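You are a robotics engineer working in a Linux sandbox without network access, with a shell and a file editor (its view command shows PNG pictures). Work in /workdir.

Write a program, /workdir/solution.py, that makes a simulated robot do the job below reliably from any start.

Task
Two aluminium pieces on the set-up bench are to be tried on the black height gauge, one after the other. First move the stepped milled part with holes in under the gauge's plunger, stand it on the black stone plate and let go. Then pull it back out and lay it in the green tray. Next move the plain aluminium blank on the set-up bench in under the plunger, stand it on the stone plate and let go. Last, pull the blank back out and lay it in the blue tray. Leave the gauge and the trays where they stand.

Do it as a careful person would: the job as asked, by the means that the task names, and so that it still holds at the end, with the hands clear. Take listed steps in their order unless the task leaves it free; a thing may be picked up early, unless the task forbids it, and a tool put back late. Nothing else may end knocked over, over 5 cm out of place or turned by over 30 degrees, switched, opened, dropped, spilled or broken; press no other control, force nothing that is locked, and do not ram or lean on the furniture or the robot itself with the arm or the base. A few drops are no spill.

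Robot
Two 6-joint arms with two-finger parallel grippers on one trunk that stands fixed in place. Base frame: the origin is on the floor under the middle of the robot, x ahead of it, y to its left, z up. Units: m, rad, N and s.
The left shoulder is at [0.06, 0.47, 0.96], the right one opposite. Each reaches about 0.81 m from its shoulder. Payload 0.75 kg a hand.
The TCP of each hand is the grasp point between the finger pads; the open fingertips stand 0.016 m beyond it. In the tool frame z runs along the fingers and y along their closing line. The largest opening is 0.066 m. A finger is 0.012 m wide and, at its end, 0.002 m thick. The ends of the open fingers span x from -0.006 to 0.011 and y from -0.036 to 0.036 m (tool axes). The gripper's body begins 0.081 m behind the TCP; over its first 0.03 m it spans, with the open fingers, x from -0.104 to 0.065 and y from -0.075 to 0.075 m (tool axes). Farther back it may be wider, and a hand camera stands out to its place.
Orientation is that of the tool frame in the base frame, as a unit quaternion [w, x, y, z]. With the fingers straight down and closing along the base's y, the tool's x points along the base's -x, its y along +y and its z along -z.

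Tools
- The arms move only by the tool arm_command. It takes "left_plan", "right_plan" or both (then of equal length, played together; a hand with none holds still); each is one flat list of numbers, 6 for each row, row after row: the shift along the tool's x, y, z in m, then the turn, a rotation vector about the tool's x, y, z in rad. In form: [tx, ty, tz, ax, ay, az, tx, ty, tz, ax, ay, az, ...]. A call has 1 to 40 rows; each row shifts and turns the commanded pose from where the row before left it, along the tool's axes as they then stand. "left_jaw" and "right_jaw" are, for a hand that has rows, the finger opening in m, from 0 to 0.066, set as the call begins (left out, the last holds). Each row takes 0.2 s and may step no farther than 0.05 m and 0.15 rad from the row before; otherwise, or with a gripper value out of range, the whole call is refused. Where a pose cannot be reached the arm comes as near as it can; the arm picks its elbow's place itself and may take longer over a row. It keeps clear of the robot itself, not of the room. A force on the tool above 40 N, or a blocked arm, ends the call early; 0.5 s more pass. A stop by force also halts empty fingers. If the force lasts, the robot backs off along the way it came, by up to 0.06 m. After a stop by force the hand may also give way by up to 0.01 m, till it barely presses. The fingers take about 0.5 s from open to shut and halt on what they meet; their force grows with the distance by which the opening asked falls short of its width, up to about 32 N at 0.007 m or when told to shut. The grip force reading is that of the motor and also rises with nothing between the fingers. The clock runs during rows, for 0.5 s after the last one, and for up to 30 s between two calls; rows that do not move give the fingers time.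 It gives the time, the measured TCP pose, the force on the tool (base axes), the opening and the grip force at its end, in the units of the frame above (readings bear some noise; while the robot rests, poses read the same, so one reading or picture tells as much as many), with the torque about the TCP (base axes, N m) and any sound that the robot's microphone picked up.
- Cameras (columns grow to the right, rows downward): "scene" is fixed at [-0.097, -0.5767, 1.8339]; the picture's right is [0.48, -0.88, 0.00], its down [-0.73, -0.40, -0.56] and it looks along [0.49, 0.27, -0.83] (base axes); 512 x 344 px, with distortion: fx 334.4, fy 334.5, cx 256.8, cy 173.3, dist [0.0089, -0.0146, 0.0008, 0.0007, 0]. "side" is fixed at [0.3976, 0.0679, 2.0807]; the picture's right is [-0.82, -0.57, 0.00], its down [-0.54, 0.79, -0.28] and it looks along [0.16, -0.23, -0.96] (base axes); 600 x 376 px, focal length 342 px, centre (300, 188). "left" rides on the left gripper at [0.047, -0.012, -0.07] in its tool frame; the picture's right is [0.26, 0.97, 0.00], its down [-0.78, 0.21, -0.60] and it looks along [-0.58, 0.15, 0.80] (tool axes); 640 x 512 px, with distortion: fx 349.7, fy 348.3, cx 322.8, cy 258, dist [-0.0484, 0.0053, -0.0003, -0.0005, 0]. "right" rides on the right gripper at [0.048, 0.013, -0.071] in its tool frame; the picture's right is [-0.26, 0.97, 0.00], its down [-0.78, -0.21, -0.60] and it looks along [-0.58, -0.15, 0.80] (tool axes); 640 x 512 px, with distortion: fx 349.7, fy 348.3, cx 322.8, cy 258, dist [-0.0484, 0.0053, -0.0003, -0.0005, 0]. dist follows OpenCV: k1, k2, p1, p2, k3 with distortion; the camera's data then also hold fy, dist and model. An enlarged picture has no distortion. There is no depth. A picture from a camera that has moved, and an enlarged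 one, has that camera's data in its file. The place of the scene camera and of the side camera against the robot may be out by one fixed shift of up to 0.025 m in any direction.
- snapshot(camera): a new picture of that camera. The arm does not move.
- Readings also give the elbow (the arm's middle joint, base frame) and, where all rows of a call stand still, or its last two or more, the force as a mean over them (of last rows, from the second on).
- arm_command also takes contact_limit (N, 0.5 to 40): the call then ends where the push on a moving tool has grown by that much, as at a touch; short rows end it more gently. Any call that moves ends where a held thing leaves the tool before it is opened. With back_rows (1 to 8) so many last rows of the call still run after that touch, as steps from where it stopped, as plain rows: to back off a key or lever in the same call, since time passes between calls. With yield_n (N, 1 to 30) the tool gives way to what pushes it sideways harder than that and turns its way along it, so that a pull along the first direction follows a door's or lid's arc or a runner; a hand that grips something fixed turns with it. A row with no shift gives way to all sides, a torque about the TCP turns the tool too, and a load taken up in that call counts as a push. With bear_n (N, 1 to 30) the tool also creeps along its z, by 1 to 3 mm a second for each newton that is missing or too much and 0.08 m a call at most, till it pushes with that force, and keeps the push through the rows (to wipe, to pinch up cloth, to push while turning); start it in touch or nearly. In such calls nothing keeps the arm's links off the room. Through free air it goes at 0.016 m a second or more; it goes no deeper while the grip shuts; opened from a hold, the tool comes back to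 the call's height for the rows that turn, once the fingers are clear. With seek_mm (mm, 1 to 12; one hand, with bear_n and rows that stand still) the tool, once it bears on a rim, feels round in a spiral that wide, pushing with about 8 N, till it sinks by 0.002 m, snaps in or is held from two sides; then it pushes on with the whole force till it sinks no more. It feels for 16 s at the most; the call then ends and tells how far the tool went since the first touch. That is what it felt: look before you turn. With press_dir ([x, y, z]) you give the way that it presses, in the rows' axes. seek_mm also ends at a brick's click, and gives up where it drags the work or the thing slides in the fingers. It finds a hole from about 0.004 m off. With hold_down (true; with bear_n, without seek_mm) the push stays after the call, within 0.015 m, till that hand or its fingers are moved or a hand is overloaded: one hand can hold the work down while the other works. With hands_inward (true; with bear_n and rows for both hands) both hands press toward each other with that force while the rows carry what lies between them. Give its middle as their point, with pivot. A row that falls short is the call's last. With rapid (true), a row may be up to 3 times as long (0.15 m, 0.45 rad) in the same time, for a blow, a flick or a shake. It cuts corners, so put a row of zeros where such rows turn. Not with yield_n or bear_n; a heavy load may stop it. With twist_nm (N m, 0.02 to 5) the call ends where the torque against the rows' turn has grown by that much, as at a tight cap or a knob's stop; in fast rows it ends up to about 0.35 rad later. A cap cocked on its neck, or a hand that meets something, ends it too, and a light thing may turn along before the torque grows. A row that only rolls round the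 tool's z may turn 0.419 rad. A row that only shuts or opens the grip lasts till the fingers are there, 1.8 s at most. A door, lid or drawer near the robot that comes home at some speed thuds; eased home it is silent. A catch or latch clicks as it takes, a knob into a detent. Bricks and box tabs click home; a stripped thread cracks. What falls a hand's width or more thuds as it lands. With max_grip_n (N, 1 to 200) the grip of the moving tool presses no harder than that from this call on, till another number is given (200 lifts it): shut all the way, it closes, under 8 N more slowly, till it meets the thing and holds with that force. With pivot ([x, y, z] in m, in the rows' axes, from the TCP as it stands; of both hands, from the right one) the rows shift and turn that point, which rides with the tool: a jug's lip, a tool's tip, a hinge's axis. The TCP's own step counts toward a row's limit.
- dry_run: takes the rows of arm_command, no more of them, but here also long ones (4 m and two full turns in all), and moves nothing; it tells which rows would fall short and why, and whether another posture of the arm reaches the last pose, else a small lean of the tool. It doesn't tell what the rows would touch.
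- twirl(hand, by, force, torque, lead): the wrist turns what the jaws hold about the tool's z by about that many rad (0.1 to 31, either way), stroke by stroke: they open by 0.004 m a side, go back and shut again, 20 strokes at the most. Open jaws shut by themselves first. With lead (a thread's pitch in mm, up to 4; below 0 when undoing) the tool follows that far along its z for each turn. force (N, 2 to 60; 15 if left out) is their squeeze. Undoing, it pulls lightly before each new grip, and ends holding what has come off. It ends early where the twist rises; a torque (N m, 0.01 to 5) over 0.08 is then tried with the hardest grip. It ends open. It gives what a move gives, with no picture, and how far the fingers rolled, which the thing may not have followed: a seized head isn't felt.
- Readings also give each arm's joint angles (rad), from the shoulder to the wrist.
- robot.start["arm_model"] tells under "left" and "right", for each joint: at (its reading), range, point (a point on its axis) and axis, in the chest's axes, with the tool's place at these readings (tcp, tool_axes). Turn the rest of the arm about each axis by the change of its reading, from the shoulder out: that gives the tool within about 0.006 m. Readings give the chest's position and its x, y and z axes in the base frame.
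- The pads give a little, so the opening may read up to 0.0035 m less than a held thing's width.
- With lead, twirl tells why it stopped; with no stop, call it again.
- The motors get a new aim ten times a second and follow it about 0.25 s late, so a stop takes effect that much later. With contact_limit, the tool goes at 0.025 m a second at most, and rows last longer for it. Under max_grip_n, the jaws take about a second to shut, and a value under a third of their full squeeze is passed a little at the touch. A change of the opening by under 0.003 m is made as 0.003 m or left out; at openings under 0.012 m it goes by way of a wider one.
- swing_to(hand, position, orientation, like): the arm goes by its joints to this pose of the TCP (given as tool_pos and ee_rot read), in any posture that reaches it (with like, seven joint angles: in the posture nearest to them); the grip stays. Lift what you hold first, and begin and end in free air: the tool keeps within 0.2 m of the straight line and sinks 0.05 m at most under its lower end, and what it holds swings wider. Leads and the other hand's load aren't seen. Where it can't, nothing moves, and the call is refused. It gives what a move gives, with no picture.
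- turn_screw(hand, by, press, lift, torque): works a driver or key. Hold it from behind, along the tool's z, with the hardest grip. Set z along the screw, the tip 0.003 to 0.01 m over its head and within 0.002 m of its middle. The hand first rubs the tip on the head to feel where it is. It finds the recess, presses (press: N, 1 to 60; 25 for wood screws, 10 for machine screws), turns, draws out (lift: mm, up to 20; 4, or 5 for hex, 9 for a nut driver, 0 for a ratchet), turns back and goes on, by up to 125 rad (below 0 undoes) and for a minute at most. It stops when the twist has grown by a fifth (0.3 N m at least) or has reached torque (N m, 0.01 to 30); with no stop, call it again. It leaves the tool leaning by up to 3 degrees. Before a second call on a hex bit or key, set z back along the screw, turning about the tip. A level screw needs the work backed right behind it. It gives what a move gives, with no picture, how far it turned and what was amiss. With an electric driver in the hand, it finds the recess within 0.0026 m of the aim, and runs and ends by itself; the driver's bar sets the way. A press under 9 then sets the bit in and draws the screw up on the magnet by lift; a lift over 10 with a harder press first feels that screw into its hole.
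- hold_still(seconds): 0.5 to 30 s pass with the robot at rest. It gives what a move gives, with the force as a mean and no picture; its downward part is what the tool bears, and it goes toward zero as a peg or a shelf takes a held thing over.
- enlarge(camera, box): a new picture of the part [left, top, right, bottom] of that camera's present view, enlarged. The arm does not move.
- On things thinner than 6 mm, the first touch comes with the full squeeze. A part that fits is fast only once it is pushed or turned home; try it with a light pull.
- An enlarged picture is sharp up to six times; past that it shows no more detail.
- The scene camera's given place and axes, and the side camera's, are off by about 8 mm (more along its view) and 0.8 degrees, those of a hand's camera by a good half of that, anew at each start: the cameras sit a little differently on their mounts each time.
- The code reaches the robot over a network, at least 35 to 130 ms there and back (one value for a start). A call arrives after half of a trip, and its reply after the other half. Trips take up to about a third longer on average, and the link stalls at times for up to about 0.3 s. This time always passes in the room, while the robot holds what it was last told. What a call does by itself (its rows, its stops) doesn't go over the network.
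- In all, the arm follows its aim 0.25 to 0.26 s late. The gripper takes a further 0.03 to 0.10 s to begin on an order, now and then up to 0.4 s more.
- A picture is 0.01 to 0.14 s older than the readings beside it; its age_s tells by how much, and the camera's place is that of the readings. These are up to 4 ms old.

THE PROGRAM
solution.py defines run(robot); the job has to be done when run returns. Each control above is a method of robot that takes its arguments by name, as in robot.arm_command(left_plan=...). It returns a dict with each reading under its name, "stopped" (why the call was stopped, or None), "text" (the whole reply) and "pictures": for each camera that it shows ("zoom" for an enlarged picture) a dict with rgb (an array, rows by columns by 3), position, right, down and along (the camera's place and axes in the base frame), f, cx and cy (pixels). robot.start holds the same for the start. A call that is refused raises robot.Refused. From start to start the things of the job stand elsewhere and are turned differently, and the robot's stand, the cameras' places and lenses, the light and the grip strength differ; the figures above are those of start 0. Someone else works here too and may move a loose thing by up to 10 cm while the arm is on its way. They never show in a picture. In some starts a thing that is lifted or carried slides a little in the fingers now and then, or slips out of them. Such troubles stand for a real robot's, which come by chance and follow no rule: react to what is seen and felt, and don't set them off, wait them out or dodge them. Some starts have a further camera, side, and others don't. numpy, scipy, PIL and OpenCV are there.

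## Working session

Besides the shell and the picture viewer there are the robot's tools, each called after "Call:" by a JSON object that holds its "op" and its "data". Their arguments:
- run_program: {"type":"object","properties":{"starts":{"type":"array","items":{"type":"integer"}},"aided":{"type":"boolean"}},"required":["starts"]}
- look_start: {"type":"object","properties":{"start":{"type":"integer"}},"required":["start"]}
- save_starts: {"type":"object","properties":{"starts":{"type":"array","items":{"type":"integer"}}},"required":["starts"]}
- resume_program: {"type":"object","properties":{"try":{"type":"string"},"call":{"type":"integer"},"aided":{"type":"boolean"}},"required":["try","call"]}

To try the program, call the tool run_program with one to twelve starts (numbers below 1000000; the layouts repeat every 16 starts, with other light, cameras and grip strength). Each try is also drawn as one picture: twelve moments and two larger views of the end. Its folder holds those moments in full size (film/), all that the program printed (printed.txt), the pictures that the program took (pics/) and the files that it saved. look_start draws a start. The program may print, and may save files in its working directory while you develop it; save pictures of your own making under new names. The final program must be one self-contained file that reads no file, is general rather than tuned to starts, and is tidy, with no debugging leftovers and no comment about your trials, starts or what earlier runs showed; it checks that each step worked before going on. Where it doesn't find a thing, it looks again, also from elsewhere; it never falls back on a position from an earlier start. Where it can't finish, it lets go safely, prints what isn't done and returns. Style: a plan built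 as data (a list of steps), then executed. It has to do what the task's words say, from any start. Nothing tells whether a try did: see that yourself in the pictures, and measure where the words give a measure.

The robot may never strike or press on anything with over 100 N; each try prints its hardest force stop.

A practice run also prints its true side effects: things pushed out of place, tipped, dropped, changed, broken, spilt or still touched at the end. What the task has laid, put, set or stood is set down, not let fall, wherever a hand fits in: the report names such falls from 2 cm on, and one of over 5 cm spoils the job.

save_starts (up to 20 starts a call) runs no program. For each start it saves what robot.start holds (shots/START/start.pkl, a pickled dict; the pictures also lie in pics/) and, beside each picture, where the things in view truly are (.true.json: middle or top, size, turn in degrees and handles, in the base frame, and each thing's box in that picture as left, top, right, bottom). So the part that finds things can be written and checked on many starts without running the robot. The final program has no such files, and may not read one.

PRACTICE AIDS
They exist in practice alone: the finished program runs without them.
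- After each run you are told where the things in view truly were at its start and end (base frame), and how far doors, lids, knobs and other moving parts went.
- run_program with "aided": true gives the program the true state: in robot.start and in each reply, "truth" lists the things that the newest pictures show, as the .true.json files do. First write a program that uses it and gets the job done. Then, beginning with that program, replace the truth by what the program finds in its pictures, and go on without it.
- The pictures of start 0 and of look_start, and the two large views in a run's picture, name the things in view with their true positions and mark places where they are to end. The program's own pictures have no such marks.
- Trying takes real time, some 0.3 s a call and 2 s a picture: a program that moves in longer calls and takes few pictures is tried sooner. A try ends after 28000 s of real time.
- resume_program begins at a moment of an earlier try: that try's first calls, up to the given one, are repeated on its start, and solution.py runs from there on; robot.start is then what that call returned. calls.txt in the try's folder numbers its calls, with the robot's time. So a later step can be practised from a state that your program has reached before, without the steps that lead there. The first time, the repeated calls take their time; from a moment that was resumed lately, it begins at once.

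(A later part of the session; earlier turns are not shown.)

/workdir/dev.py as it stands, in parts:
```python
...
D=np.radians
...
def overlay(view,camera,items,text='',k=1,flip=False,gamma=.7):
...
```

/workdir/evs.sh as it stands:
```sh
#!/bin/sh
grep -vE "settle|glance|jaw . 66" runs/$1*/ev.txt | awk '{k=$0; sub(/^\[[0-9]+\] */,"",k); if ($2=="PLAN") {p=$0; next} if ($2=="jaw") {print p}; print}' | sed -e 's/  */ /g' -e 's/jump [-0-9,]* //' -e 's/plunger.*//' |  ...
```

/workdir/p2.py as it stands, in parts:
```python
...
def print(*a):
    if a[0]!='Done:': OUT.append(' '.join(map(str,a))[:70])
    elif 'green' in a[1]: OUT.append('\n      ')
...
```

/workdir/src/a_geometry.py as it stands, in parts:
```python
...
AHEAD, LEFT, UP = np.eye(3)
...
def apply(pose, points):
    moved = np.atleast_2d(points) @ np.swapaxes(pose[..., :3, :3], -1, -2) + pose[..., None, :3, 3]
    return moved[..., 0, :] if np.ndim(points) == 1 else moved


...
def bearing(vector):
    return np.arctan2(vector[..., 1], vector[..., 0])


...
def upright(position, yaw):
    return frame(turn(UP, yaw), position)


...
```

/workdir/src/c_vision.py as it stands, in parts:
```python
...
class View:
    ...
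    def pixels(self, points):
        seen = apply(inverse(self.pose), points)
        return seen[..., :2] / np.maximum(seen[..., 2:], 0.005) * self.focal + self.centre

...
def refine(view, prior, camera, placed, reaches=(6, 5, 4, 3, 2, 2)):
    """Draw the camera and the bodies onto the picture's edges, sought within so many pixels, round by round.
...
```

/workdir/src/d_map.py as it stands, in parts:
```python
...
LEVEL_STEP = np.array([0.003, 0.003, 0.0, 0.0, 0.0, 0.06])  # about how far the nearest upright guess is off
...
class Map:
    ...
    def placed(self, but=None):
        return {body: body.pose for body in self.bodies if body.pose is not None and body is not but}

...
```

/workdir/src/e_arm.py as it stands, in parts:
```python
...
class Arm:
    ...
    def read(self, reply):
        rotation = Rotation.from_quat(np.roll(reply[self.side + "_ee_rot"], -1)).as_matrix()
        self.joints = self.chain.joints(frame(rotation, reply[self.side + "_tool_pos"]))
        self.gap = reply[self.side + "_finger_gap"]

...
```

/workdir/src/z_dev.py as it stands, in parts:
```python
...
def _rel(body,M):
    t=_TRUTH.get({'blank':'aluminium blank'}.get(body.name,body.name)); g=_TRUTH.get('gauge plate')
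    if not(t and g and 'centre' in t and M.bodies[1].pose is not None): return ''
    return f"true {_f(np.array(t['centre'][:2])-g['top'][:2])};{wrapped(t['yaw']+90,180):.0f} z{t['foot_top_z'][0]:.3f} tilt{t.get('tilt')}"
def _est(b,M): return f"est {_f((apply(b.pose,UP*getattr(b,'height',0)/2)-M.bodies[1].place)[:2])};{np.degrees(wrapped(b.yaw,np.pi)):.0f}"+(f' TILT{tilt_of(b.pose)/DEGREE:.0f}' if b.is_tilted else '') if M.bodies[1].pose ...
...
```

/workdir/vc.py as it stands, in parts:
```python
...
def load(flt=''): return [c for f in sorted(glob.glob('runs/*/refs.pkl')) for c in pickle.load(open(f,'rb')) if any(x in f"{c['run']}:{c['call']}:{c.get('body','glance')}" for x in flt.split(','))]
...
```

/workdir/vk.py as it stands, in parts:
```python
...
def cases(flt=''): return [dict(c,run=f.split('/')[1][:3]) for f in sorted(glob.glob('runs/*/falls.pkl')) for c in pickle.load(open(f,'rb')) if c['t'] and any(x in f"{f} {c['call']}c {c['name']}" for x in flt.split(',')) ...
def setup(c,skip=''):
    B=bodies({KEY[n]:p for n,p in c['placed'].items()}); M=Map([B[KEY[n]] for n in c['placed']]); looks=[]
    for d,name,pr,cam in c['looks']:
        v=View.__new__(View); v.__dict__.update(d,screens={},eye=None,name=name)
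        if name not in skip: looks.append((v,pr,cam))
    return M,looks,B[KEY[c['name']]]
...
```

Call:
{"op": "run_program", "data": {"starts": [64,65,71,72,74,78], "aided": true}}

```text
start 64: the program ran to its end; ended at 671 s after 251 calls; force stops 0; side effects: none; picture: runs/035_start64/film.png
truly, at the start (base frame, m): milled part middle [0.622, -0.45, 0.873], turned 180.0 degrees; gauge plate top [0.632, -0.175, 0.89], turned -90.0 degrees; green parts tray top [0.647, 0.144, 0.854], turned -177.0 degrees; aluminium blank middle [0.635, -0.707, 0.87], turned 8.0 degrees; blue blank tray top [0.652, -0.4, 0.854], turned -90.0 degrees; start button middle [0.025, -0.898, 1.105], slid to -0.0 (shut 0.0, open 0.004); vise clamp switch middle [0.008, -0.891, 1.19], turned to -45.0 degrees (shut -45.0, open 45.0); stop button middle [-0.045, -0.898, 1.105], slid to -0.0 (shut 0.0, open 0.004); emergency stop button middle [-0.045, -0.878, 1.02], slid to 0.0 (shut 0.0, open 0.008); main switch middle [0.008, -0.891, 1.285], turned to 45.0 degrees (shut -45.0, open 45.0); work light switch middle [-0.098, -0.89, 1.19], turned to 45.0 degrees (shut -45.0, open 45.0); reset button middle [-0.115, -0.898, 1.105], slid to -0.0 (shut 0.0, open 0.004); program switch middle [-0.098, -0.89, 1.285], turned to -45.0 degrees (shut -45.0, open 45.0)
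truly, at the end (base frame, m): milled part middle [0.595, 0.099, 0.873], turned -147.0 degrees; gauge plate top [0.632, -0.175, 0.89], turned -90.0 degrees; green parts tray top [0.647, 0.143, 0.854], turned -177.0 degrees; aluminium blank middle [0.65, -0.402, 0.874], turned 60.0 degrees; blue blank tray top [0.652, -0.4, 0.854], turned -90.0 degrees; blue blank tray middle [0.652, -0.4, 0.861], turned -90.0 degrees; gauge plunger middle [0.632, -0.175, 1.081], slid to -0.0 (shut 0.0, open 0.07)
truly, parts that move: start button slides from 0 (shut) to 4 (open) mm: -0 at the start, -0 to -0 on the way, -0 at the end; vise clamp switch turns from -45 (shut) to 45 (open) degrees: -45 at the start, -45 to -45 on the way, -45 at the end; stop button slides from 0 (shut) to 4 (open) mm: -0 at the start, -0 to -0 on the way, -0 at the end; emergency stop button slides from 0 (shut) to 8 (open) mm: 0 at the start, 0 to 0 on the way, 0 at the end; main switch turns from -45 (shut) to 45 (open) degrees: 45 at the start, 45 to 45 on the way, 45 at the end; work light switch turns from -45 (shut) to 45 (open) degrees: 45 at the start, 45 to 45 on the way, 45 at the end; reset button slides from 0 (shut) to 4 (open) mm: -0 at the start, -0 to -0 on the way, -0 at the end; program switch turns from -45 (shut) to 45 (open) degrees: -45 at the start, -45 to -45 on the way, -45 at the end

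start 65: the program ran to its end; ended at 644 s after 233 calls; force stops 0; side effects: none; picture: runs/035_start65/film.png
truly, at the start (base frame, m): milled part middle [0.61, -0.343, 0.873], turned 180.0 degrees; gauge plate top [0.62, -0.068, 0.89], turned -90.0 degrees; green parts tray top [0.604, 0.265, 0.854], turned 84.0 degrees; aluminium blank middle [0.547, -0.514, 0.87], turned 38.0 degrees; blue blank tray top [0.64, -0.293, 0.854], turned -90.0 degrees; gauge plunger middle [0.62, -0.068, 1.081], slid to -0.0 (shut 0.0, open 0.07); blue blank tray middle [0.64, -0.293, 0.861], turned -90.0 degrees; height gauge middle [0.62, -0.033, 0.995], turned -90.0 degrees; green parts tray middle [0.604, 0.265, 0.861], turned 84.0 degrees
truly, at the end (base frame, m): milled part middle [0.602, 0.27, 0.873], turned -155.0 degrees; gauge plate top [0.62, -0.068, 0.89], turned -90.0 degrees; green parts tray top [0.604, 0.265, 0.854], turned 84.0 degrees; aluminium blank middle [0.63, -0.303, 0.874], turned 75.0 degrees; blue blank tray top [0.64, -0.293, 0.854], turned -90.0 degrees; green parts tray middle [0.604, 0.265, 0.861], turned 84.0 degrees; blue blank tray middle [0.64, -0.293, 0.861], turned -90.0 degrees; start button middle [-0.025, -0.698, 1.105], slid to -0.0 (shut 0.0, open 0.004)
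truly, parts that move: gauge plunger slides from 0 (shut) to 70 (open) mm: -0 at the start, -0 to 27.4 on the way, -0 at the end; bench vise right jaw slides from 0 (shut) to 6 (open) mm: 0 at the start, 0 to 0 on the way, 0 at the end; start button slides from 0 (shut) to 4 (open) mm: -0 at the start, -0 to -0 on the way, -0 at the end; gauge data button slides from 0 (shut) to 2 (open) mm: -0 at the start, -0 to -0 on the way, -0 at the end; bench vise lever turns from -35 (shut) to 35 (open) degrees: 35 at the start, 35 to 35 on the way, 35 at the end; bench vise left jaw slides from 0 (shut) to 6 (open) mm: 0 at the start, 0 to 0 on the way, 0 at the end

start 71: the program ran to its end; ended at 860 s after 284 calls; force stops 0; side effects: none; picture: runs/035_start71/film.png
truly, at the start (base frame, m): milled part middle [0.628, -0.15, 0.873], turned 180.0 degrees; gauge plate top [0.638, 0.125, 0.89], turned -90.0 degrees; green parts tray top [0.658, 0.42, 0.854], turned -90.0 degrees; aluminium blank middle [0.675, -0.326, 0.87], turned 21.0 degrees; blue blank tray top [0.658, -0.1, 0.854], turned -90.0 degrees; start button middle [0.025, -0.598, 1.105], slid to -0.0 (shut 0.0, open 0.004); gauge plunger middle [0.638, 0.125, 1.081], slid to -0.0 (shut 0.0, open 0.07); gauge data button middle [0.638, 0.107, 1.044], slid to -0.0 (shut 0.0, open 0.002); stop button middle [-0.045, -0.598, 1.105], slid to -0.0 (shut 0.0, open 0.004); emergency stop button middle [-0.045, -0.578, 1.02], slid to 0.0 (shut 0.0, open 0.008); main switch middle [0.008, -0.591, 1.285], turned to 45.0 degrees (shut -45.0, open 45.0); height gauge middle [0.638, 0.16, 0.995], turned -90.0 degrees
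truly, at the end (base frame, m): milled part middle [0.66, 0.424, 0.873], turned -60.0 degrees; gauge plate top [0.638, 0.125, 0.89], turned -90.0 degrees; green parts tray top [0.658, 0.42, 0.854], turned -90.0 degrees; aluminium blank middle [0.616, -0.099, 0.874], turned 70.0 degrees; blue blank tray top [0.658, -0.1, 0.854], turned -90.0 degrees; start button middle [0.025, -0.598, 1.105], slid to -0.0 (shut 0.0, open 0.004); vise clamp switch middle [0.008, -0.591, 1.19], turned to -45.0 degrees (shut -45.0, open 45.0); green parts tray middle [0.658, 0.42, 0.861], turned -90.0 degrees; main switch middle [0.008, -0.591, 1.285], turned to 45.0 degrees (shut -45.0, open 45.0); stop button middle [-0.045, -0.598, 1.105], slid to -0.0 (shut 0.0, open 0.004); emergency stop button middle [-0.045, -0.578, 1.02], slid to 0.0 (shut 0.0, open 0.008); gauge plunger middle [0.638, 0.125, 1.081], slid to -0.0 (shut 0.0, open 0.07)
truly, parts that move: start button slides from 0 (shut) to 4 (open) mm: -0 at the start, -0 to -0 on the way, -0 at the end; gauge plunger slides from 0 (shut) to 70 (open) mm: -0 at the start, -0 to 31.9 on the way, -0 at the end; gauge data button slides from 0 (shut) to 2 (open) mm: -0 at the start, -0 to -0 on the way, -0 at the end; stop button slides from 0 (shut) to 4 (open) mm: -0 at the start, -0 to -0 on the way, -0 at the end; emergency stop button slides from 0 (shut) to 8 (open) mm: 0 at the start, 0 to 0 on the way, 0 at the end; main switch turns from -45 (shut) to 45 (open) degrees: 45 at the start, 45 to 45 on the way, 45 at the end; bench vise right jaw slides from 0 (shut) to 6 (open) mm: 0 at the start, 0 to 0 on the way, 0 at the end; bench vise left jaw slides from 0 (shut) to 6 (open) mm: 0 at the start, 0 to 0 on the way,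 0 at the end
Setback: the right arm was held up: right hand out of reach, approached as far as the arm can

start 72: the program ran to its end; ended at 708 s after 232 calls; force stops 0; side effects: none; picture: runs/035_start72/film.png
truly, at the start (base frame, m): milled part middle [0.638, -0.2, 0.873], turned -180.0 degrees; gauge plate top [0.648, 0.075, 0.89], turned -90.0 degrees; green parts tray top [0.64, 0.417, 0.854], turned 104.0 degrees; aluminium blank middle [0.636, -0.46, 0.87], turned 66.0 degrees; blue blank tray top [0.668, -0.15, 0.854], turned -90.0 degrees; start button middle [-0.025, -0.648, 1.105], slid to -0.0 (shut 0.0, open 0.004); vise clamp switch middle [-0.042, -0.641, 1.19], turned to -45.0 degrees (shut -45.0, open 45.0); main switch middle [-0.042, -0.641, 1.285], turned to 45.0 degrees (shut -45.0, open 45.0); stop button middle [-0.095, -0.648, 1.105], slid to -0.0 (shut 0.0, open 0.004); emergency stop button middle [-0.095, -0.628, 1.02], slid to 0.0 (shut 0.0, open 0.008); gauge plunger middle [0.648, 0.075, 1.081], slid to -0.0 (shut 0.0, open 0.07); work light switch middle [-0.148, -0.641, 1.19], turned to 45.0 degrees (shut -45.0, open 45.0); reset button middle [-0.165, -0.648, 1.105], slid to -0.0 (shut 0.0, open 0.004); height gauge middle [0.648, 0.11, 0.995], turned -90.0 degrees
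truly, at the end (base frame, m): milled part middle [0.641, -0.2, 0.873], turned 172.0 degrees; gauge plate top [0.648, 0.075, 0.89], turned -90.0 degrees; green parts tray top [0.64, 0.417, 0.854], turned 104.0 degrees; aluminium blank middle [0.636, -0.46, 0.87], turned 66.0 degrees; blue blank tray top [0.668, -0.15, 0.854], turned -90.0 degrees; green parts tray middle [0.64, 0.417, 0.861], turned 104.0 degrees; start button middle [-0.025, -0.648, 1.105], slid to -0.0 (shut 0.0, open 0.004); vise clamp switch middle [-0.042, -0.641, 1.19], turned to -45.0 degrees (shut -45.0, open 45.0)
truly, parts that move: start button slides from 0 (shut) to 4 (open) mm: -0 at the start, -0 to -0 on the way, -0 at the end; vise clamp switch turns from -45 (shut) to 45 (open) degrees: -45 at the start, -45 to -45 on the way, -45 at the end; main switch turns from -45 (shut) to 45 (open) degrees: 45 at the start, 45 to 45 on the way, 45 at the end; stop button slides from 0 (shut) to 4 (open) mm: -0 at the start, -0 to -0 on the way, -0 at the end; emergency stop button slides from 0 (shut) to 8 (open) mm: 0 at the start, 0 to 0 on the way, 0 at the end; gauge plunger slides from 0 (shut) to 70 (open) mm: -0 at the start, -0 to -0 on the way, -0 at the end; work light switch turns from -45 (shut) to 45 (open) degrees: 45 at the start, 45 to 45 on the way, 45 at the end; reset button slides from 0 (shut) to 4 (open) mm: -0 at the start, -0 to -0 on the way, -0 at the end
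Setback: the right arm was held up: stopped in row 7 (right hand): the held thing left the tool; the commanded pose is now the measured one
Setback: the milled part is not to be found
Setback: the milled part is not to be found
Setback: the milled part is not to be found
Setback: the milled part is not to be found
Not done: stand the milled part on the stone plate; move the milled part in under the plunger and let go; pull the milled part back out; lay the milled part in the green tray; stand the blank on the stone plate; move the blank in under the plunger and let go; pull the blank back out; lay the blank in the blue tray

start 74: the program ran to its end; ended at 801 s after 281 calls; force stops 0; side effects: none; picture: runs/035_start74/film.png
truly, at the start (base frame, m): milled part middle [0.61, -0.285, 0.873], turned -180.0 degrees; gauge plate top [0.62, -0.01, 0.89], turned -90.0 degrees; green parts tray top [0.64, 0.285, 0.854], turned -90.0 degrees; aluminium blank middle [0.587, -0.48, 0.87], turned -143.0 degrees; blue blank tray top [0.64, -0.235, 0.854], turned -90.0 degrees; start button middle [-0.025, -0.648, 1.105], slid to -0.0 (shut 0.0, open 0.004); gauge plunger middle [0.62, -0.01, 1.081], slid to -0.0 (shut 0.0, open 0.07); vise clamp switch middle [-0.042, -0.641, 1.19], turned to -45.0 degrees (shut -45.0, open 45.0); height gauge middle [0.62, 0.025, 0.995], turned -90.0 degrees; stop button middle [-0.095, -0.648, 1.105], slid to -0.0 (shut 0.0, open 0.004); emergency stop button middle [-0.095, -0.628, 1.02], slid to 0.0 (shut 0.0, open 0.008)
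truly, at the end (base frame, m): milled part middle [0.642, 0.287, 0.873], turned -165.0 degrees; gauge plate top [0.62, -0.01, 0.89], turned -90.0 degrees; green parts tray top [0.64, 0.285, 0.854], turned -90.0 degrees; aluminium blank middle [0.638, -0.232, 0.874], turned -89.0 degrees; blue blank tray top [0.64, -0.235, 0.854], turned -90.0 degrees; green parts tray middle [0.64, 0.285, 0.861], turned -90.0 degrees; start button middle [-0.025, -0.648, 1.105], slid to -0.0 (shut 0.0, open 0.004); vise clamp switch middle [-0.042, -0.641, 1.19], turned to -45.0 degrees (shut -45.0, open 45.0); blue blank tray middle [0.64, -0.235, 0.861], turned -90.0 degrees
truly, parts that move: start button slides from 0 (shut) to 4 (open) mm: -0 at the start, -0 to -0 on the way, -0 at the end; gauge plunger slides from 0 (shut) to 70 (open) mm: -0 at the start, -0 to 28 on the way, -0 at the end; vise clamp switch turns from -45 (shut) to 45 (open) degrees: -45 at the start, -45 to -45 on the way, -45 at the end; stop button slides from 0 (shut) to 4 (open) mm: -0 at the start, -0 to -0 on the way, -0 at the end; emergency stop button slides from 0 (shut) to 8 (open) mm: 0 at the start, 0 to 0 on the way, 0 at the end; bench vise right jaw slides from 0 (shut) to 6 (open) mm: 0 at the start, 0 to 0 on the way, 0 at the end; bench vise lever turns from -35 (shut) to 35 (open) degrees: 35 at the start, 35 to 35 on the way, 35 at the end; gauge data button slides from 0 (shut) to 2 (open) mm: -0 at the start, -0 to -0 on the way, -0 at the end
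Setback: the right arm was held up: stopped in row 9 (right hand): the held thing left the tool; the commanded pose is now the measured one

start 78: the program ran to its end; ended at 835 s after 284 calls; force stops 3, the hardest at 40 N; side effects: none; picture: runs/035_start78/film.png
truly, at the start (base frame, m): milled part middle [0.61, -0.257, 0.873], turned -180.0 degrees; gauge plate top [0.62, 0.018, 0.89], turned -90.0 degrees; green parts tray top [0.606, 0.394, 0.854], turned -175.0 degrees; aluminium blank middle [0.61, -0.476, 0.87], turned 96.0 degrees; blue blank tray top [0.64, -0.207, 0.854], turned -90.0 degrees; gauge plunger middle [0.62, 0.018, 1.081], slid to -0.0 (shut 0.0, open 0.07); gauge data button middle [0.62, 0.0, 1.044], slid to -0.0 (shut 0.0, open 0.002); blue blank tray middle [0.64, -0.207, 0.861], turned -90.0 degrees; height gauge middle [0.62, 0.053, 0.995], turned -90.0 degrees
truly, at the end (base frame, m): milled part middle [0.607, 0.398, 0.873], turned -159.0 degrees; gauge plate top [0.618, 0.018, 0.89], turned -91.0 degrees; green parts tray top [0.606, 0.394, 0.854], turned -175.0 degrees; aluminium blank middle [0.643, -0.209, 0.874], turned 164.0 degrees; blue blank tray top [0.64, -0.207, 0.854], turned -90.0 degrees; green parts tray middle [0.606, 0.394, 0.861], turned -175.0 degrees
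truly, parts that move: gauge plunger slides from 0 (shut) to 70 (open) mm: -0 at the start, -0 to 38.8 on the way, -0 at the end; gauge data button slides from 0 (shut) to 2 (open) mm: -0 at the start, -0 to -0 on the way, -0 at the end; bench vise right jaw slides from 0 (shut) to 6 (open) mm: 0 at the start, 0 to 0 on the way, 0 at the end; bench vise lever turns from -35 (shut) to 35 (open) degrees: 35 at the start, 35 to 35 on the way, 35 at the end; bench vise left jaw slides from 0 (shut) to 6 (open) mm: 0 at the start, 0 to 0 on the way, 0 at the end; parts scale tare button slides from 0 (shut) to 2 (open) mm: -0 at the start, -0 to -0 on the way, -0 at the end
Setback: the left arm was held up: stopped in row 15 (left hand): the held thing left the tool; the commanded pose is now the measured one
Setback: the left arm was held up: stopped in row 7 (left hand): the force on the tool passed its limit at 40 N (the readings are from after the stop); the commanded pose is now the measured one
```

```bash
cd /workdir; python3 ev.py 035 | cut -c1-2200; ./evs.sh 035_start72 | head -50
```

```text
== 035_start64 layout 0 251 calls 671.0 s
  [32]m Cr c19 d45/45 h-8 b0 ga(-44,-35;53) | [56]m Wr c18 d33/33 h0 b16 ga(-4,-5;51) | [65]settle r 1 err 0,-5,-3 bend 0.89 pitch 1.20 F 28,1,-10 | [69]settle r 1 err -5,6,-1 bend 1.03 pitch 1.05 F 8,5,-10 | OK:move | [89]m Sr c1 d33/33 h0 b11 ga(-44,-34;53) | [110]m Cr c17 d25/25 h90 b5 gr(-47,-47;-56) | [123]settle r 4 err -0,-1,-5 bend 0.26 pitch 0.45 F -11,-20,7 | OK:lay | [146]b Cr c19 d40/40 h8 b0 ga(-44,-34;-15) | [172]b Wr c18 d36/36 h0 b16 ga(-6,-0;0) | [184]settle r 1 err 2,-6,-0 bend 0.94 pitch 1.19 F 13,11,-5 | [186]settle r 1 err 2,-7,-7 bend 0.91 pitch 1.19 F 15,12,-14 | [188]settle r 1 err -1,-3,-7 bend 0.85 pitch 1.22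 F -8,-14,-9 | [192]settle r 1 err 3,-7,0 bend 1.03 pitch 0.95 F -10,-15,6 | OK:move | [209]b Sr c1 d31/31 h0 b5 ga(-44,-34;-15) | [233]b Cr c0 d40/40 h0 b0 bl(-0,-0;-30) | OK:lay | OK:take
== 035_start65 layout 1 233 calls 644.3 s
  [25]m Cr c22 d45/45 h0 b0 ga(-44,-34;60) | [50]m Wr c22 d33/34 h0 b16 ga(-7,-10;55) | [58]settle r 1 err 2,-5,-4 bend 0.75 pitch 1.09 F 15,3,-10 | [60]settle r 1 err 1,-2,-4 bend 0.82 pitch 1.06 F 22,6,-11 | [62]settle r 1 err 2,-3,-3 bend 0.89 pitch 0.94 F 31,7,-11 | [64]settle r 1 err -6,5,-0 bend 1.03 pitch 0.72 F 21,12,-10 | OK:move | [82]m Sr c1 d33/34 h0 b16 ga(-52,38;67) | [111]m Cl c2 d35/35 h-90 b0 gr(0,-0;-65) | OK:lay | [138]b Cr c19 d45/45 h0 b0 ga(-44,-42;-0) | [163]b Wr c19 d33/34 h0 b16 ga(-6,-2;15) | [173]settle r 1 err 3,-4,0 bend 0.90 pitch 0.96 F 11,12,-6 | [175]settle r 1 err 4,-7,-6 bend 0.87 pitch 0.98 F -6,-12,-7 | [181]settle r 1 err 4,-7,-0 bend 0.96 pitch 0.76 F -15,-21,5 | OK:move | [197]b Sr c1 d21/21 h0 b0 ga(-52,-34;15) | [216]b Cr c0 d50/50 h0 b0 bl(-0,0;-15) | OK:lay | OK:take
== 035_start71 layout 7 284 calls 859.5 s
  [68]settle l 1 err -3,-4,-4 bend 0.84 pitch 1.10 F 11,-17,-10 | [74]settle l 1 err 2,6,-1 bend 1.09 pitch 0.72 F -1,4,-12 | OK:move | OK:lay | [144]b Sr c7 d38/38 h15 b0 bl(19,-227;-17) | [152]STOP STOP None {'right hand out of reach, approached as far as the arm can' [1.361] | [167]FALLEN True 4 est 39,-455;-20 true 37,-452;-22 z0.850 tilt0 | [175]b Cr c25 d30/20 h0 b6 ga(-60,-50;30) | [214]b Sr c12 d16/16 h0 b33 ga(-10,-7;35) | OK:move | [242]b Sr c14 d16/16 h0 b33 ga(-60,-50;23) | OK:lay | OK:take
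== 035_start72 layout 8 232 calls 707.6 s
  [41]found blank q0.67 scene est 71,-743;1 true -12,-535;-24 z0.850 tilt0 | [58]m Cr c11 d30/30 h-7 b0 ga(-52,-42;60) | [59]STOP the held thing left the tool} [0.906] [0.906] | [78]FALLEN False 4 est -8,-275;84 true -7,-275;82 z0.854 tilt0 | [108]Setback: the milled part is not to be found | [119]FALLEN False 4 est -8,-275;84 true -7,-275;82 z0.854 tilt0 | [149]Setback: the milled part is not to be found | [160]FALLEN False 4 est -8,-275;84 true -7,-275;82 z0.854 tilt0 | [190]Setback: the milled part is not to be found | [201]FALLEN False 4 est -8,-275;84 true -7,-275;82 z0.854 tilt0 | [231]Setback: the milled part is not to be found | [232]Not done: stand the milled part on the stone plate; move the milled part in under the plunger and let go; pull the milled part back out; lay the mille
== 035_start74 layout 10 281 calls 801.2 s
  [28]m Cr c2 d40/40 h0 b0 ga(-44,-34;67) | [71]m Sr c2 d33/33 h0 b16 ga(0,-0;70) | OK:move | [96]m Sr c2 d33/33 h0 b22 ga(-52,22;68) | [119]m Cl c1 d40/40 h90 b0 gr(-0,-0;-75) | OK:lay | [142]b Cr c1 d45/45 h0 b0 ga(-52,-34;15) | [144]STOP the held thing left the tool} [1.642] [1.642] | [159]FALLEN True 4 est -28,-447;-50 true -33,-446;-50 z0.850 tilt0 | [169]b Cr c1 d45/45 h0 b0 ga(-52,-34;15) | [211]b Sr c1 d26/26 h0 b0 ga(0,-0;15) | OK:move | [237]b Sr c1 d26/26 h0 b0 ga(-52,-34;15) | [262]b Cr c0 d45/45 h0 b0 bl(-0,0;0) | OK:lay | OK:take
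== 035_start78 layout 14 284 calls 835.1 s
  [28]m Cr c3 d35/35 h0 b0 ga(-44,-34;68) | [72]m Sr c4 d33/33 h0 b22 ga(0,-0;70) | OK:move | [102]m Sl c2 d26/26 h90 b6 ga(-44,38;75) | [126]m Cl c1 d45/45 h90 b0 gr(-0,0;-70) | [128]STOP the held thing left the tool} [1.335] [1.335] | [143]FALLEN True 4 est -59,55;74 true -57,55;75 z0.890 tilt0 | [153]m Cl c1 d50/50 h90 b0 gr(-0,0;-70) | OK:lay | [177]b Cr c3 d30/30 h8 b0 ga(-52,-42;67) | [214]b Sr c1 d31/31 h0 b5 ga(0,-0;60) | [222]STOP the force on the tool passed its limit at 40 N (the readings are from } [0.89] | [224]STOP the force on the tool passed its limit at 40 N (the readings are from  [0.897] | [226]STOP the force on the tool passed its limit at 40 N (the readings are from  [0.904] | OK:move | [246]b Sr c1 d28/28 h0 b5 ga(-52,-34;75) | [270]b Cr c0 d35/35 h0 b0 bl(0,0;75) | OK:lay | OK:take
[6] Done: bring the arms to rest
[7] found blue tray q0.87 scene 
[16] found gauge q0.84 hand est 0,0;-1 
[17] found green tray q0.79 scene est -9,339;-76 
[40] found milled part q0.65 scene est -7,-270;90 true -10,-275;-90 z0.854 tilt0
[41] found blank q0.67 scene est 71,-743;1 true -12,-535;-24 z0.850 tilt0
[41] Done: find the gauge, the trays and the pieces
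[44] see r gauge q0.79 
[46] see r gauge q0.72 
[48] see r milled q0.71 est -9,-272;-89 true -10,-275;-90 z0.854 tilt0 
[51] see r milled q0.57 est -9,-271;-90 true -10,-275;-90 z0.854 tilt0 
[48] PLAN milled Cr c11 d30/30 h-7 b0 ga(-52,-42;60)
[58] jaw r 28 33.5
[59] STOP stopped in row 7 (right hand): the held thing left the tool; the commanded pose is now the measured one {} [0.906]
[60] Setback: the right arm was held up: stopped in row 7 (right hand): the held thing left the tool; the commanded pose is now the measured
[68] see l gauge q0.83 
[70] see l gauge q0.81 
[78] FALLEN False 4 est -8,-275;84 true -7,-275;82 z0.854 tilt0
[108] Setback: the milled part is not to be found
[119] FALLEN False 4 est -8,-275;84 true -7,-275;82 z0.854 tilt0
[149] Setback: the milled part is not to be found
[160] FALLEN False 4 est -8,-275;84 true -7,-275;82 z0.854 tilt0
[190] Setback: the milled part is not to be found
[201] FALLEN False 4 est -8,-275;84 true -7,-275;82 z0.854 tilt0
[231] Setback: the milled part is not to be found
[232] Not done: stand the milled part on the stone plate; move the milled part in under the 
```

View /workdir/runs/035_start72/film.png

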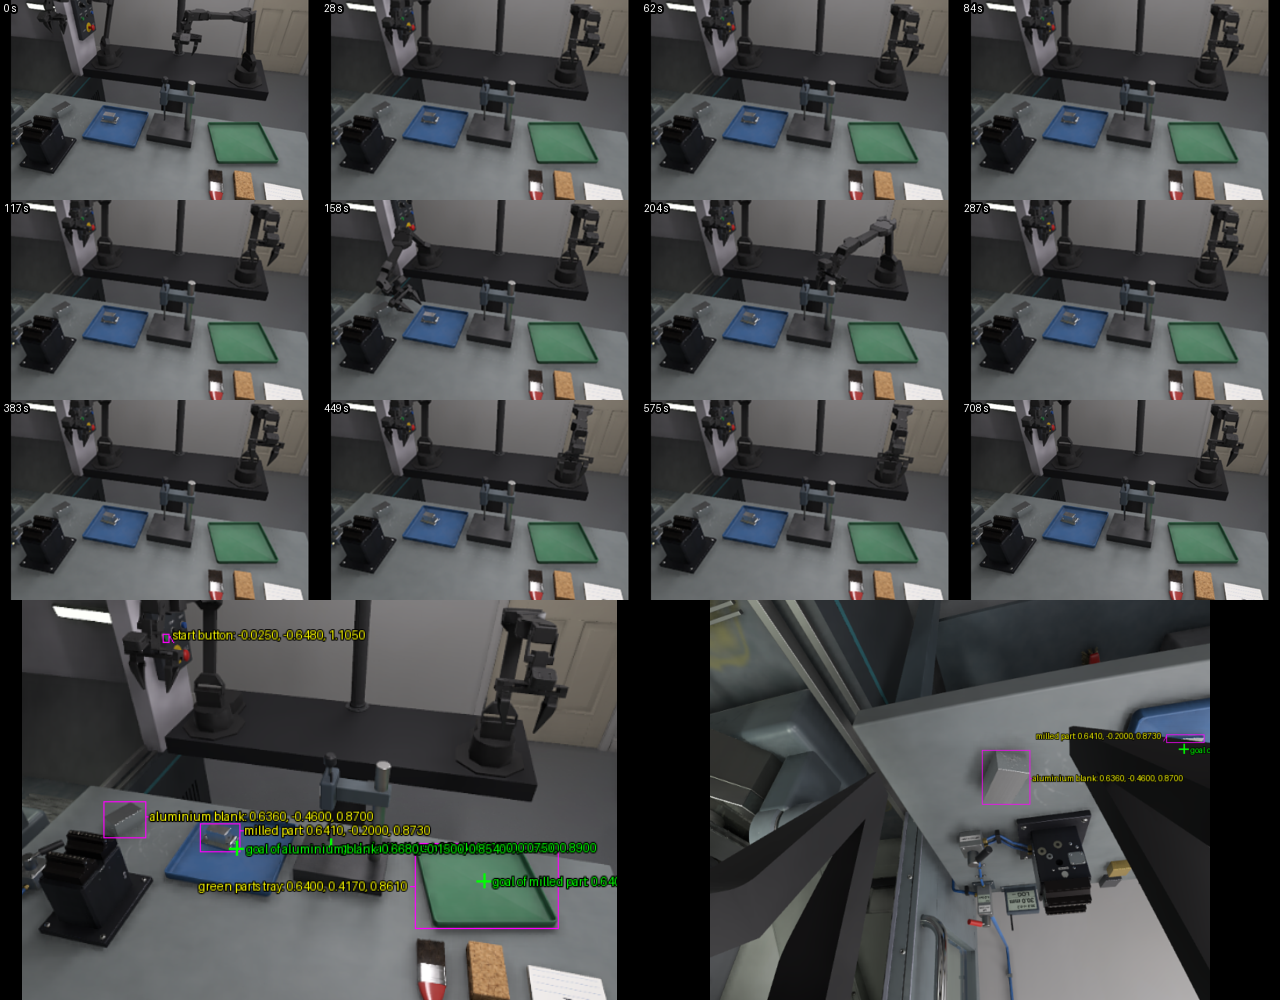

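```bash
cd /workdir && cat vk.py; cat pv.py | head -20
```

```text
# vk.py [filter] [drop-cameras] : multi-view search for fallen pieces, offline
exec(open('dev.py').read())
import multiprocessing as mp
KEY={'gauge':'gauge','milled part':'milled','blank':'blank','blue tray':'blue','green tray':'green'}
def cases(flt=''): return [dict(c,run=f.split('/')[1][:3]) for f in sorted(glob.glob('runs/*/falls.pkl')) for c in pickle.load(open(f,'rb')) if c['t'] and any(x in f"{f} {c['call']}c {c['name']}" for x in flt.split(','))]
def setup(c,skip=''):
    B=bodies({KEY[n]:p for n,p in c['placed'].items()}); M=Map([B[KEY[n]] for n in c['placed']]); looks=[]
    for d,name,pr,cam in c['looks']:
        v=View.__new__(View); v.__dict__.update(d,screens={},eye=None,name=name)
        if name not in skip: looks.append((v,pr,cam))
    return M,looks,B[KEY[c['name']]]
def err(c,p,P): return np.linalg.norm(apply(P,UP*p.height/2)-c['centre'])*1e3,p.lean(P)/DEGREE-p.lean(frame(turn(AHEAD,c['t']['tilt']*DEGREE)))/DEGREE
def test(c):
    M,looks,p=setup(c,SKIP); got=[]; M.adopt=lambda f,b:got.append(f); t=time.time(); G=[]
    global find_body
    fb=find_body; find_body=lambda *a:(G.append(fb(*a)),G[-1])[1]
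    M.search_fallen(looks,p,.1); find_body=fb; al=[f for g in G for f in g]
    def good(P): e=err(c,p,P); return e[0]<7 and abs(e[1])<7
    bel=lambda fs:np.mean([merit(f,p) for f in fs]); R=[fs for fs in al if good(fs[-1].placed[p])]; W=[fs for fs in al if err(c,p,fs[-1].placed[p])[0]>12 or abs(err(c,p,fs[-1].placed[p])[1])>15]
    txt=lambda L:'-' if not L else '%.2f(%s)'%(max(map(bel,L)),' '.join('%.0f'%(100*merit(f,p)) for f in max(L,key=bel)))
    return f"{c['run']}/{c['call']} {c['name'][0]} t{c['t']['tilt']} {'OK' if got and good(got[0].placed[p]) else 'BAD'} e%.0f,%.0f"%(err(c,p,got[0].placed[p]) if got else (99,99))+f' right {txt(R)} wrong {txt(W)} {time.time()-t:.0f}s'
if __name__=='__main__':
    SKIP=sys.argv[2] if len(sys.argv)>2 else ''
    with mp.Pool(2) as P:
        for r in P.imap(test,cases(*sys.argv[1:2])): print(r,flush=True)
# pv.py RUN cols width call... : raw pictures by call number
import cv2,sys,glob,pickle,numpy as np
st,calls=pickle.load(open(glob.glob(f'runs/{sys.argv[1]}*')[0]+'/calls.pkl','rb')); cols,w=int(sys.argv[2]),int(sys.argv[3]); ims=[]
for a in sys.argv[4:]:
    for name,p in calls[int(a)-1][2]['pictures'].items():
        im=p['rgb'][:,:,::-1]
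        if name in('left','right'): im=im[::-1,::-1]
        h=int(w*.8); k=min(w/im.shape[1],h/im.shape[0]); im=cv2.resize(im,None,fx=k,fy=k,interpolation=cv2.INTER_AREA if k<1 else cv2.INTER_CUBIC)
        o=np.zeros((h,w,3),np.uint8); o[:im.shape[0],:im.shape[1]]=im[:h,:w]; cv2.putText(o,a+' '+name,(4,16),0,.55,(0,255,255),1); ims.append(o)
while len(ims)%cols: ims.append(ims[0]*0)
cv2.imwrite('v/a.png',np.vstack([np.hstack(ims[i:i+cols]) for i in range(0,len(ims),cols)]))
```

```bash
cd /workdir && python3 vk.py 035 | head; cat > vl.py <<'E'
# vl.py filter : overlays of the looks of a fallen search at the best near-true fit
exec(open('vk.py').read().split("if __name__")[0])
c=cases(sys.argv[1])[0]; M,looks,p=setup(c); ims=[]
P=upright(np.r_[c['centre'][:2],c['t']['foot_top_z'][0]],D(c['t']['yaw']+90))
for v,pr,cam in looks:
    f=refine(v,block_diag(pr,np.diag((8*LEVEL_STEP+1e-5)**2)),cam,{**M.placed(but=p),p:P})
    im=overlay(v,f.camera,f.placed,'',k=3); u=(v.pixels(apply(P,UP*.02)[None])[0]*3).astype(int); r=190
    raw=cv2.resize(np.clip(v.image[:,:,::-1],0,255).astype(np.uint8),None,fx=3,fy=3,interpolation=cv2.INTER_CUBIC)
    cut=lambda a:cv2.getRectSubPix(a,(2*r,2*r),(float(u[0]),float(u[1])))
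    a=cut(im); cv2.putText(a,f'{v.name} q{f.quality[p]:.2f} s{f.strain:.2f} n{v.noise:.2f}',(4,18),0,.6,(0,255,255),2); ims.append(np.vstack([a,cut(raw)]))
cv2.imwrite('v/a.png',np.hstack(ims))
E
python3 vl.py "start72/falls.pkl 78c"
```

```text
035/167 b t0 OK e3,0 right 0.79(81 73 79 82) wrong 0.29(12 29 36 39) 15s
035/78 m t0 BAD e99,99 right 0.30(48 42 20 11) wrong 0.33(20 17 50 46) 18s
035/119 m t0 BAD e99,99 right 0.23(46 14 18 13) wrong 0.31(23 8 46 46) 19s
035/160 m t0 BAD e99,99 right 0.31(48 44 18 14) wrong 0.34(18 24 45 48) 19s
035/201 m t0 BAD e99,99 right 0.30(48 36 20 14) wrong 0.34(19 20 48 48) 19s
035/159 b t0 OK e5,0 right 0.69(66 60 74 78) wrong 0.30(31 26 29 33) 15s
035/143 m t0 OK e2,0 right 0.64(56 64 67 67) wrong 0.46(12 57 58 59) 21s
```

View /workdir/v/a.png

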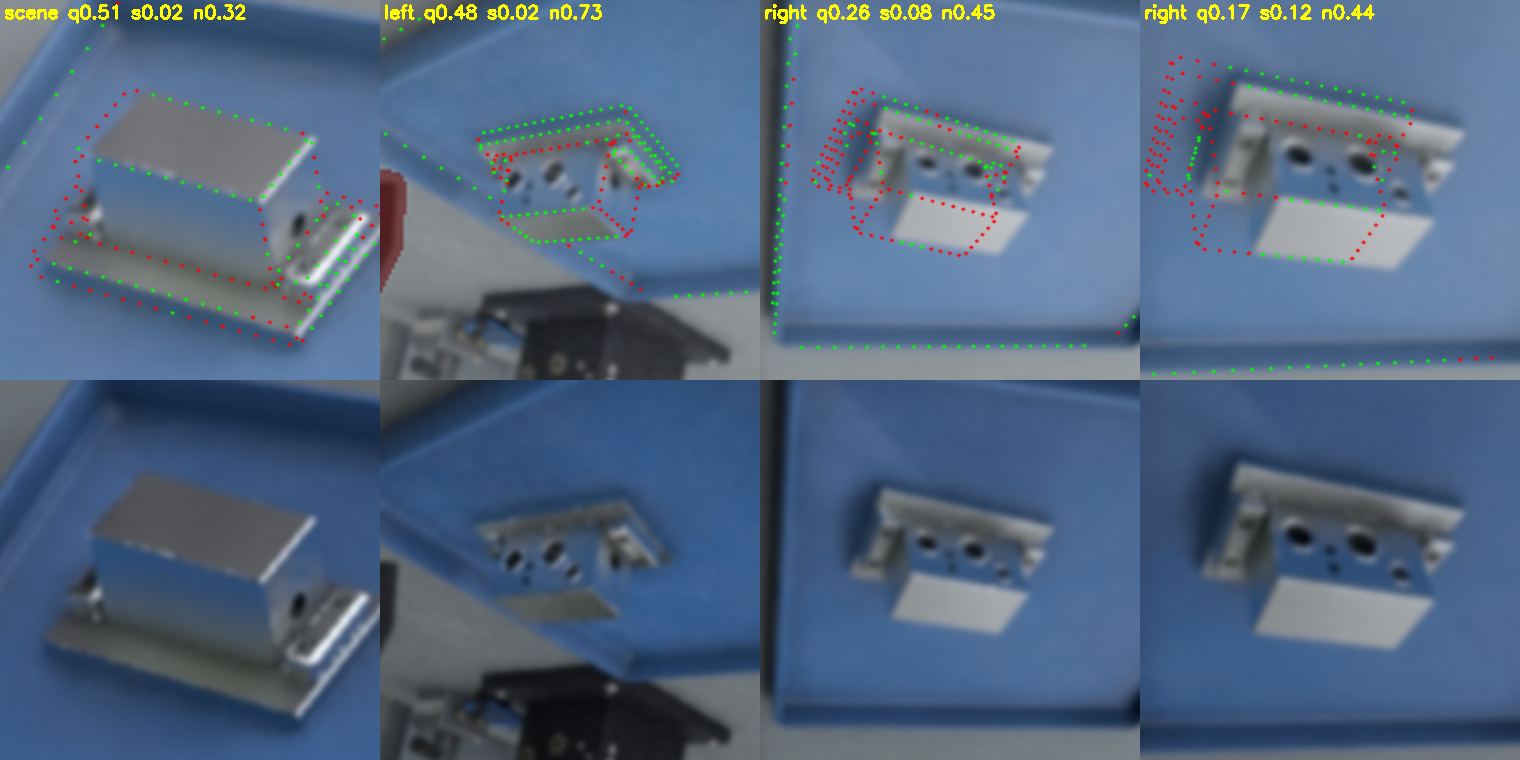

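```bash
cd /workdir && python3 - <<'E' | head -40
exec(open('vk.py').read().split("if __name__")[0])
c=cases("start72/falls.pkl 78c")[0]
for n,p in c['placed'].items(): print(n,(p[:3,3]*1e3).round(),round(np.degrees(bearing(p[:,0]))))
print(c['t'])
st,calls=pickle.load(open('runs/035_start72/calls.pkl','rb'))
for t in st['truth']:
    if any(k in t['name'] for k in('tray','milled','alumin')): print({k:v for k,v in t.items() if k in('name','size','top','centre','yaw')})
import json
for s in range(16):
    T={}
    for f in glob.glob(f'shots/{s}/**/*.true.json',recursive=True):
        d=json.load(open(f)); d=d if isinstance(d,list) else d.get('things',d)
        for t in d:
            if 'size' in t: T[t['name']]=t
    print(s,[T[n]['size'] for n in('milled part','aluminium blank','blue blank tray','green parts tray') if n in T])
E
```

```text
blue tray [ 659. -142.  850.] 0
gauge [650.  73. 850.] 0
green tray [641. 413. 850.] -76
milled part [ 642. -202.  854.] -96
blank [ 720. -668.  850.] 1
{'name': 'milled part', 'centre': [0.641, -0.2, 0.873], 'size': [0.05, 0.08, 0.038], 'yaw': 172.0, 'tilt': 0, 'foot_top_z': [0.854, 0.892]}
{'name': 'milled part', 'centre': [0.638, -0.2, 0.873], 'size': [0.05, 0.08, 0.038], 'yaw': -180.0}
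{'name': 'green parts tray', 'top': [0.64, 0.417, 0.854], 'size': [0.234, 0.214], 'yaw': 104.0}
{'name': 'aluminium blank', 'centre': [0.636, -0.46, 0.87], 'size': [0.05, 0.08, 0.04], 'yaw': 66.0}
{'name': 'blue blank tray', 'top': [0.668, -0.15, 0.854], 'size': [0.234, 0.214], 'yaw': -90.0}
0 [[0.05, 0.08, 0.038], [0.05, 0.08, 0.04], [0.234, 0.214], [0.234, 0.214]]
1 [[0.05, 0.08, 0.038], [0.05, 0.08, 0.04], [0.25, 0.23, 0.022], [0.234, 0.214]]
2 [[0.05, 0.08, 0.038], [0.05, 0.08, 0.04], [0.234, 0.214], [0.234, 0.214]]
3 [[0.05, 0.08, 0.038], [0.05, 0.08, 0.04], [0.25, 0.23, 0.022], [0.234, 0.214]]
4 [[0.05, 0.08, 0.038], [0.05, 0.08, 0.04], [0.234, 0.214], [0.234, 0.214]]
5 [[0.05, 0.08, 0.038], [0.05, 0.08, 0.04], [0.25, 0.23, 0.022], [0.234, 0.214]]
6 [[0.05, 0.08, 0.038], [0.05, 0.08, 0.04], [0.234, 0.214], [0.234, 0.214]]
7 [[0.05, 0.08, 0.038], [0.05, 0.08, 0.04], [0.234, 0.214], [0.234, 0.214]]
8 [[0.05, 0.08, 0.038], [0.05, 0.08, 0.04], [0.234, 0.214], [0.234, 0.214]]
9 [[0.05, 0.08, 0.038], [0.05, 0.08, 0.04], [0.234, 0.214], [0.234, 0.214]]
10 [[0.05, 0.08, 0.038], [0.05, 0.08, 0.04], [0.25, 0.23, 0.022], [0.234, 0.214]]
11 [[0.05, 0.08, 0.038], [0.05, 0.08, 0.04], [0.25, 0.23, 0.022], [0.234, 0.214]]
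12 [[0.05, 0.08, 0.038], [0.05, 0.08, 0.04], [0.234, 0.214], [0.234, 0.214]]
13 [[0.05, 0.08, 0.038], [0.05, 0.08, 0.04], [0.234, 0.214], [0.234, 0.214]]
14 [[0.05, 0.08, 0.038], [0.05, 0.08, 0.04], [0.234, 0.214], [0.234, 0.214]]
15 [[0.05, 0.08, 0.038], [0.05, 0.08, 0.04], [0.234, 0.214], [0.234, 0.214]]
```

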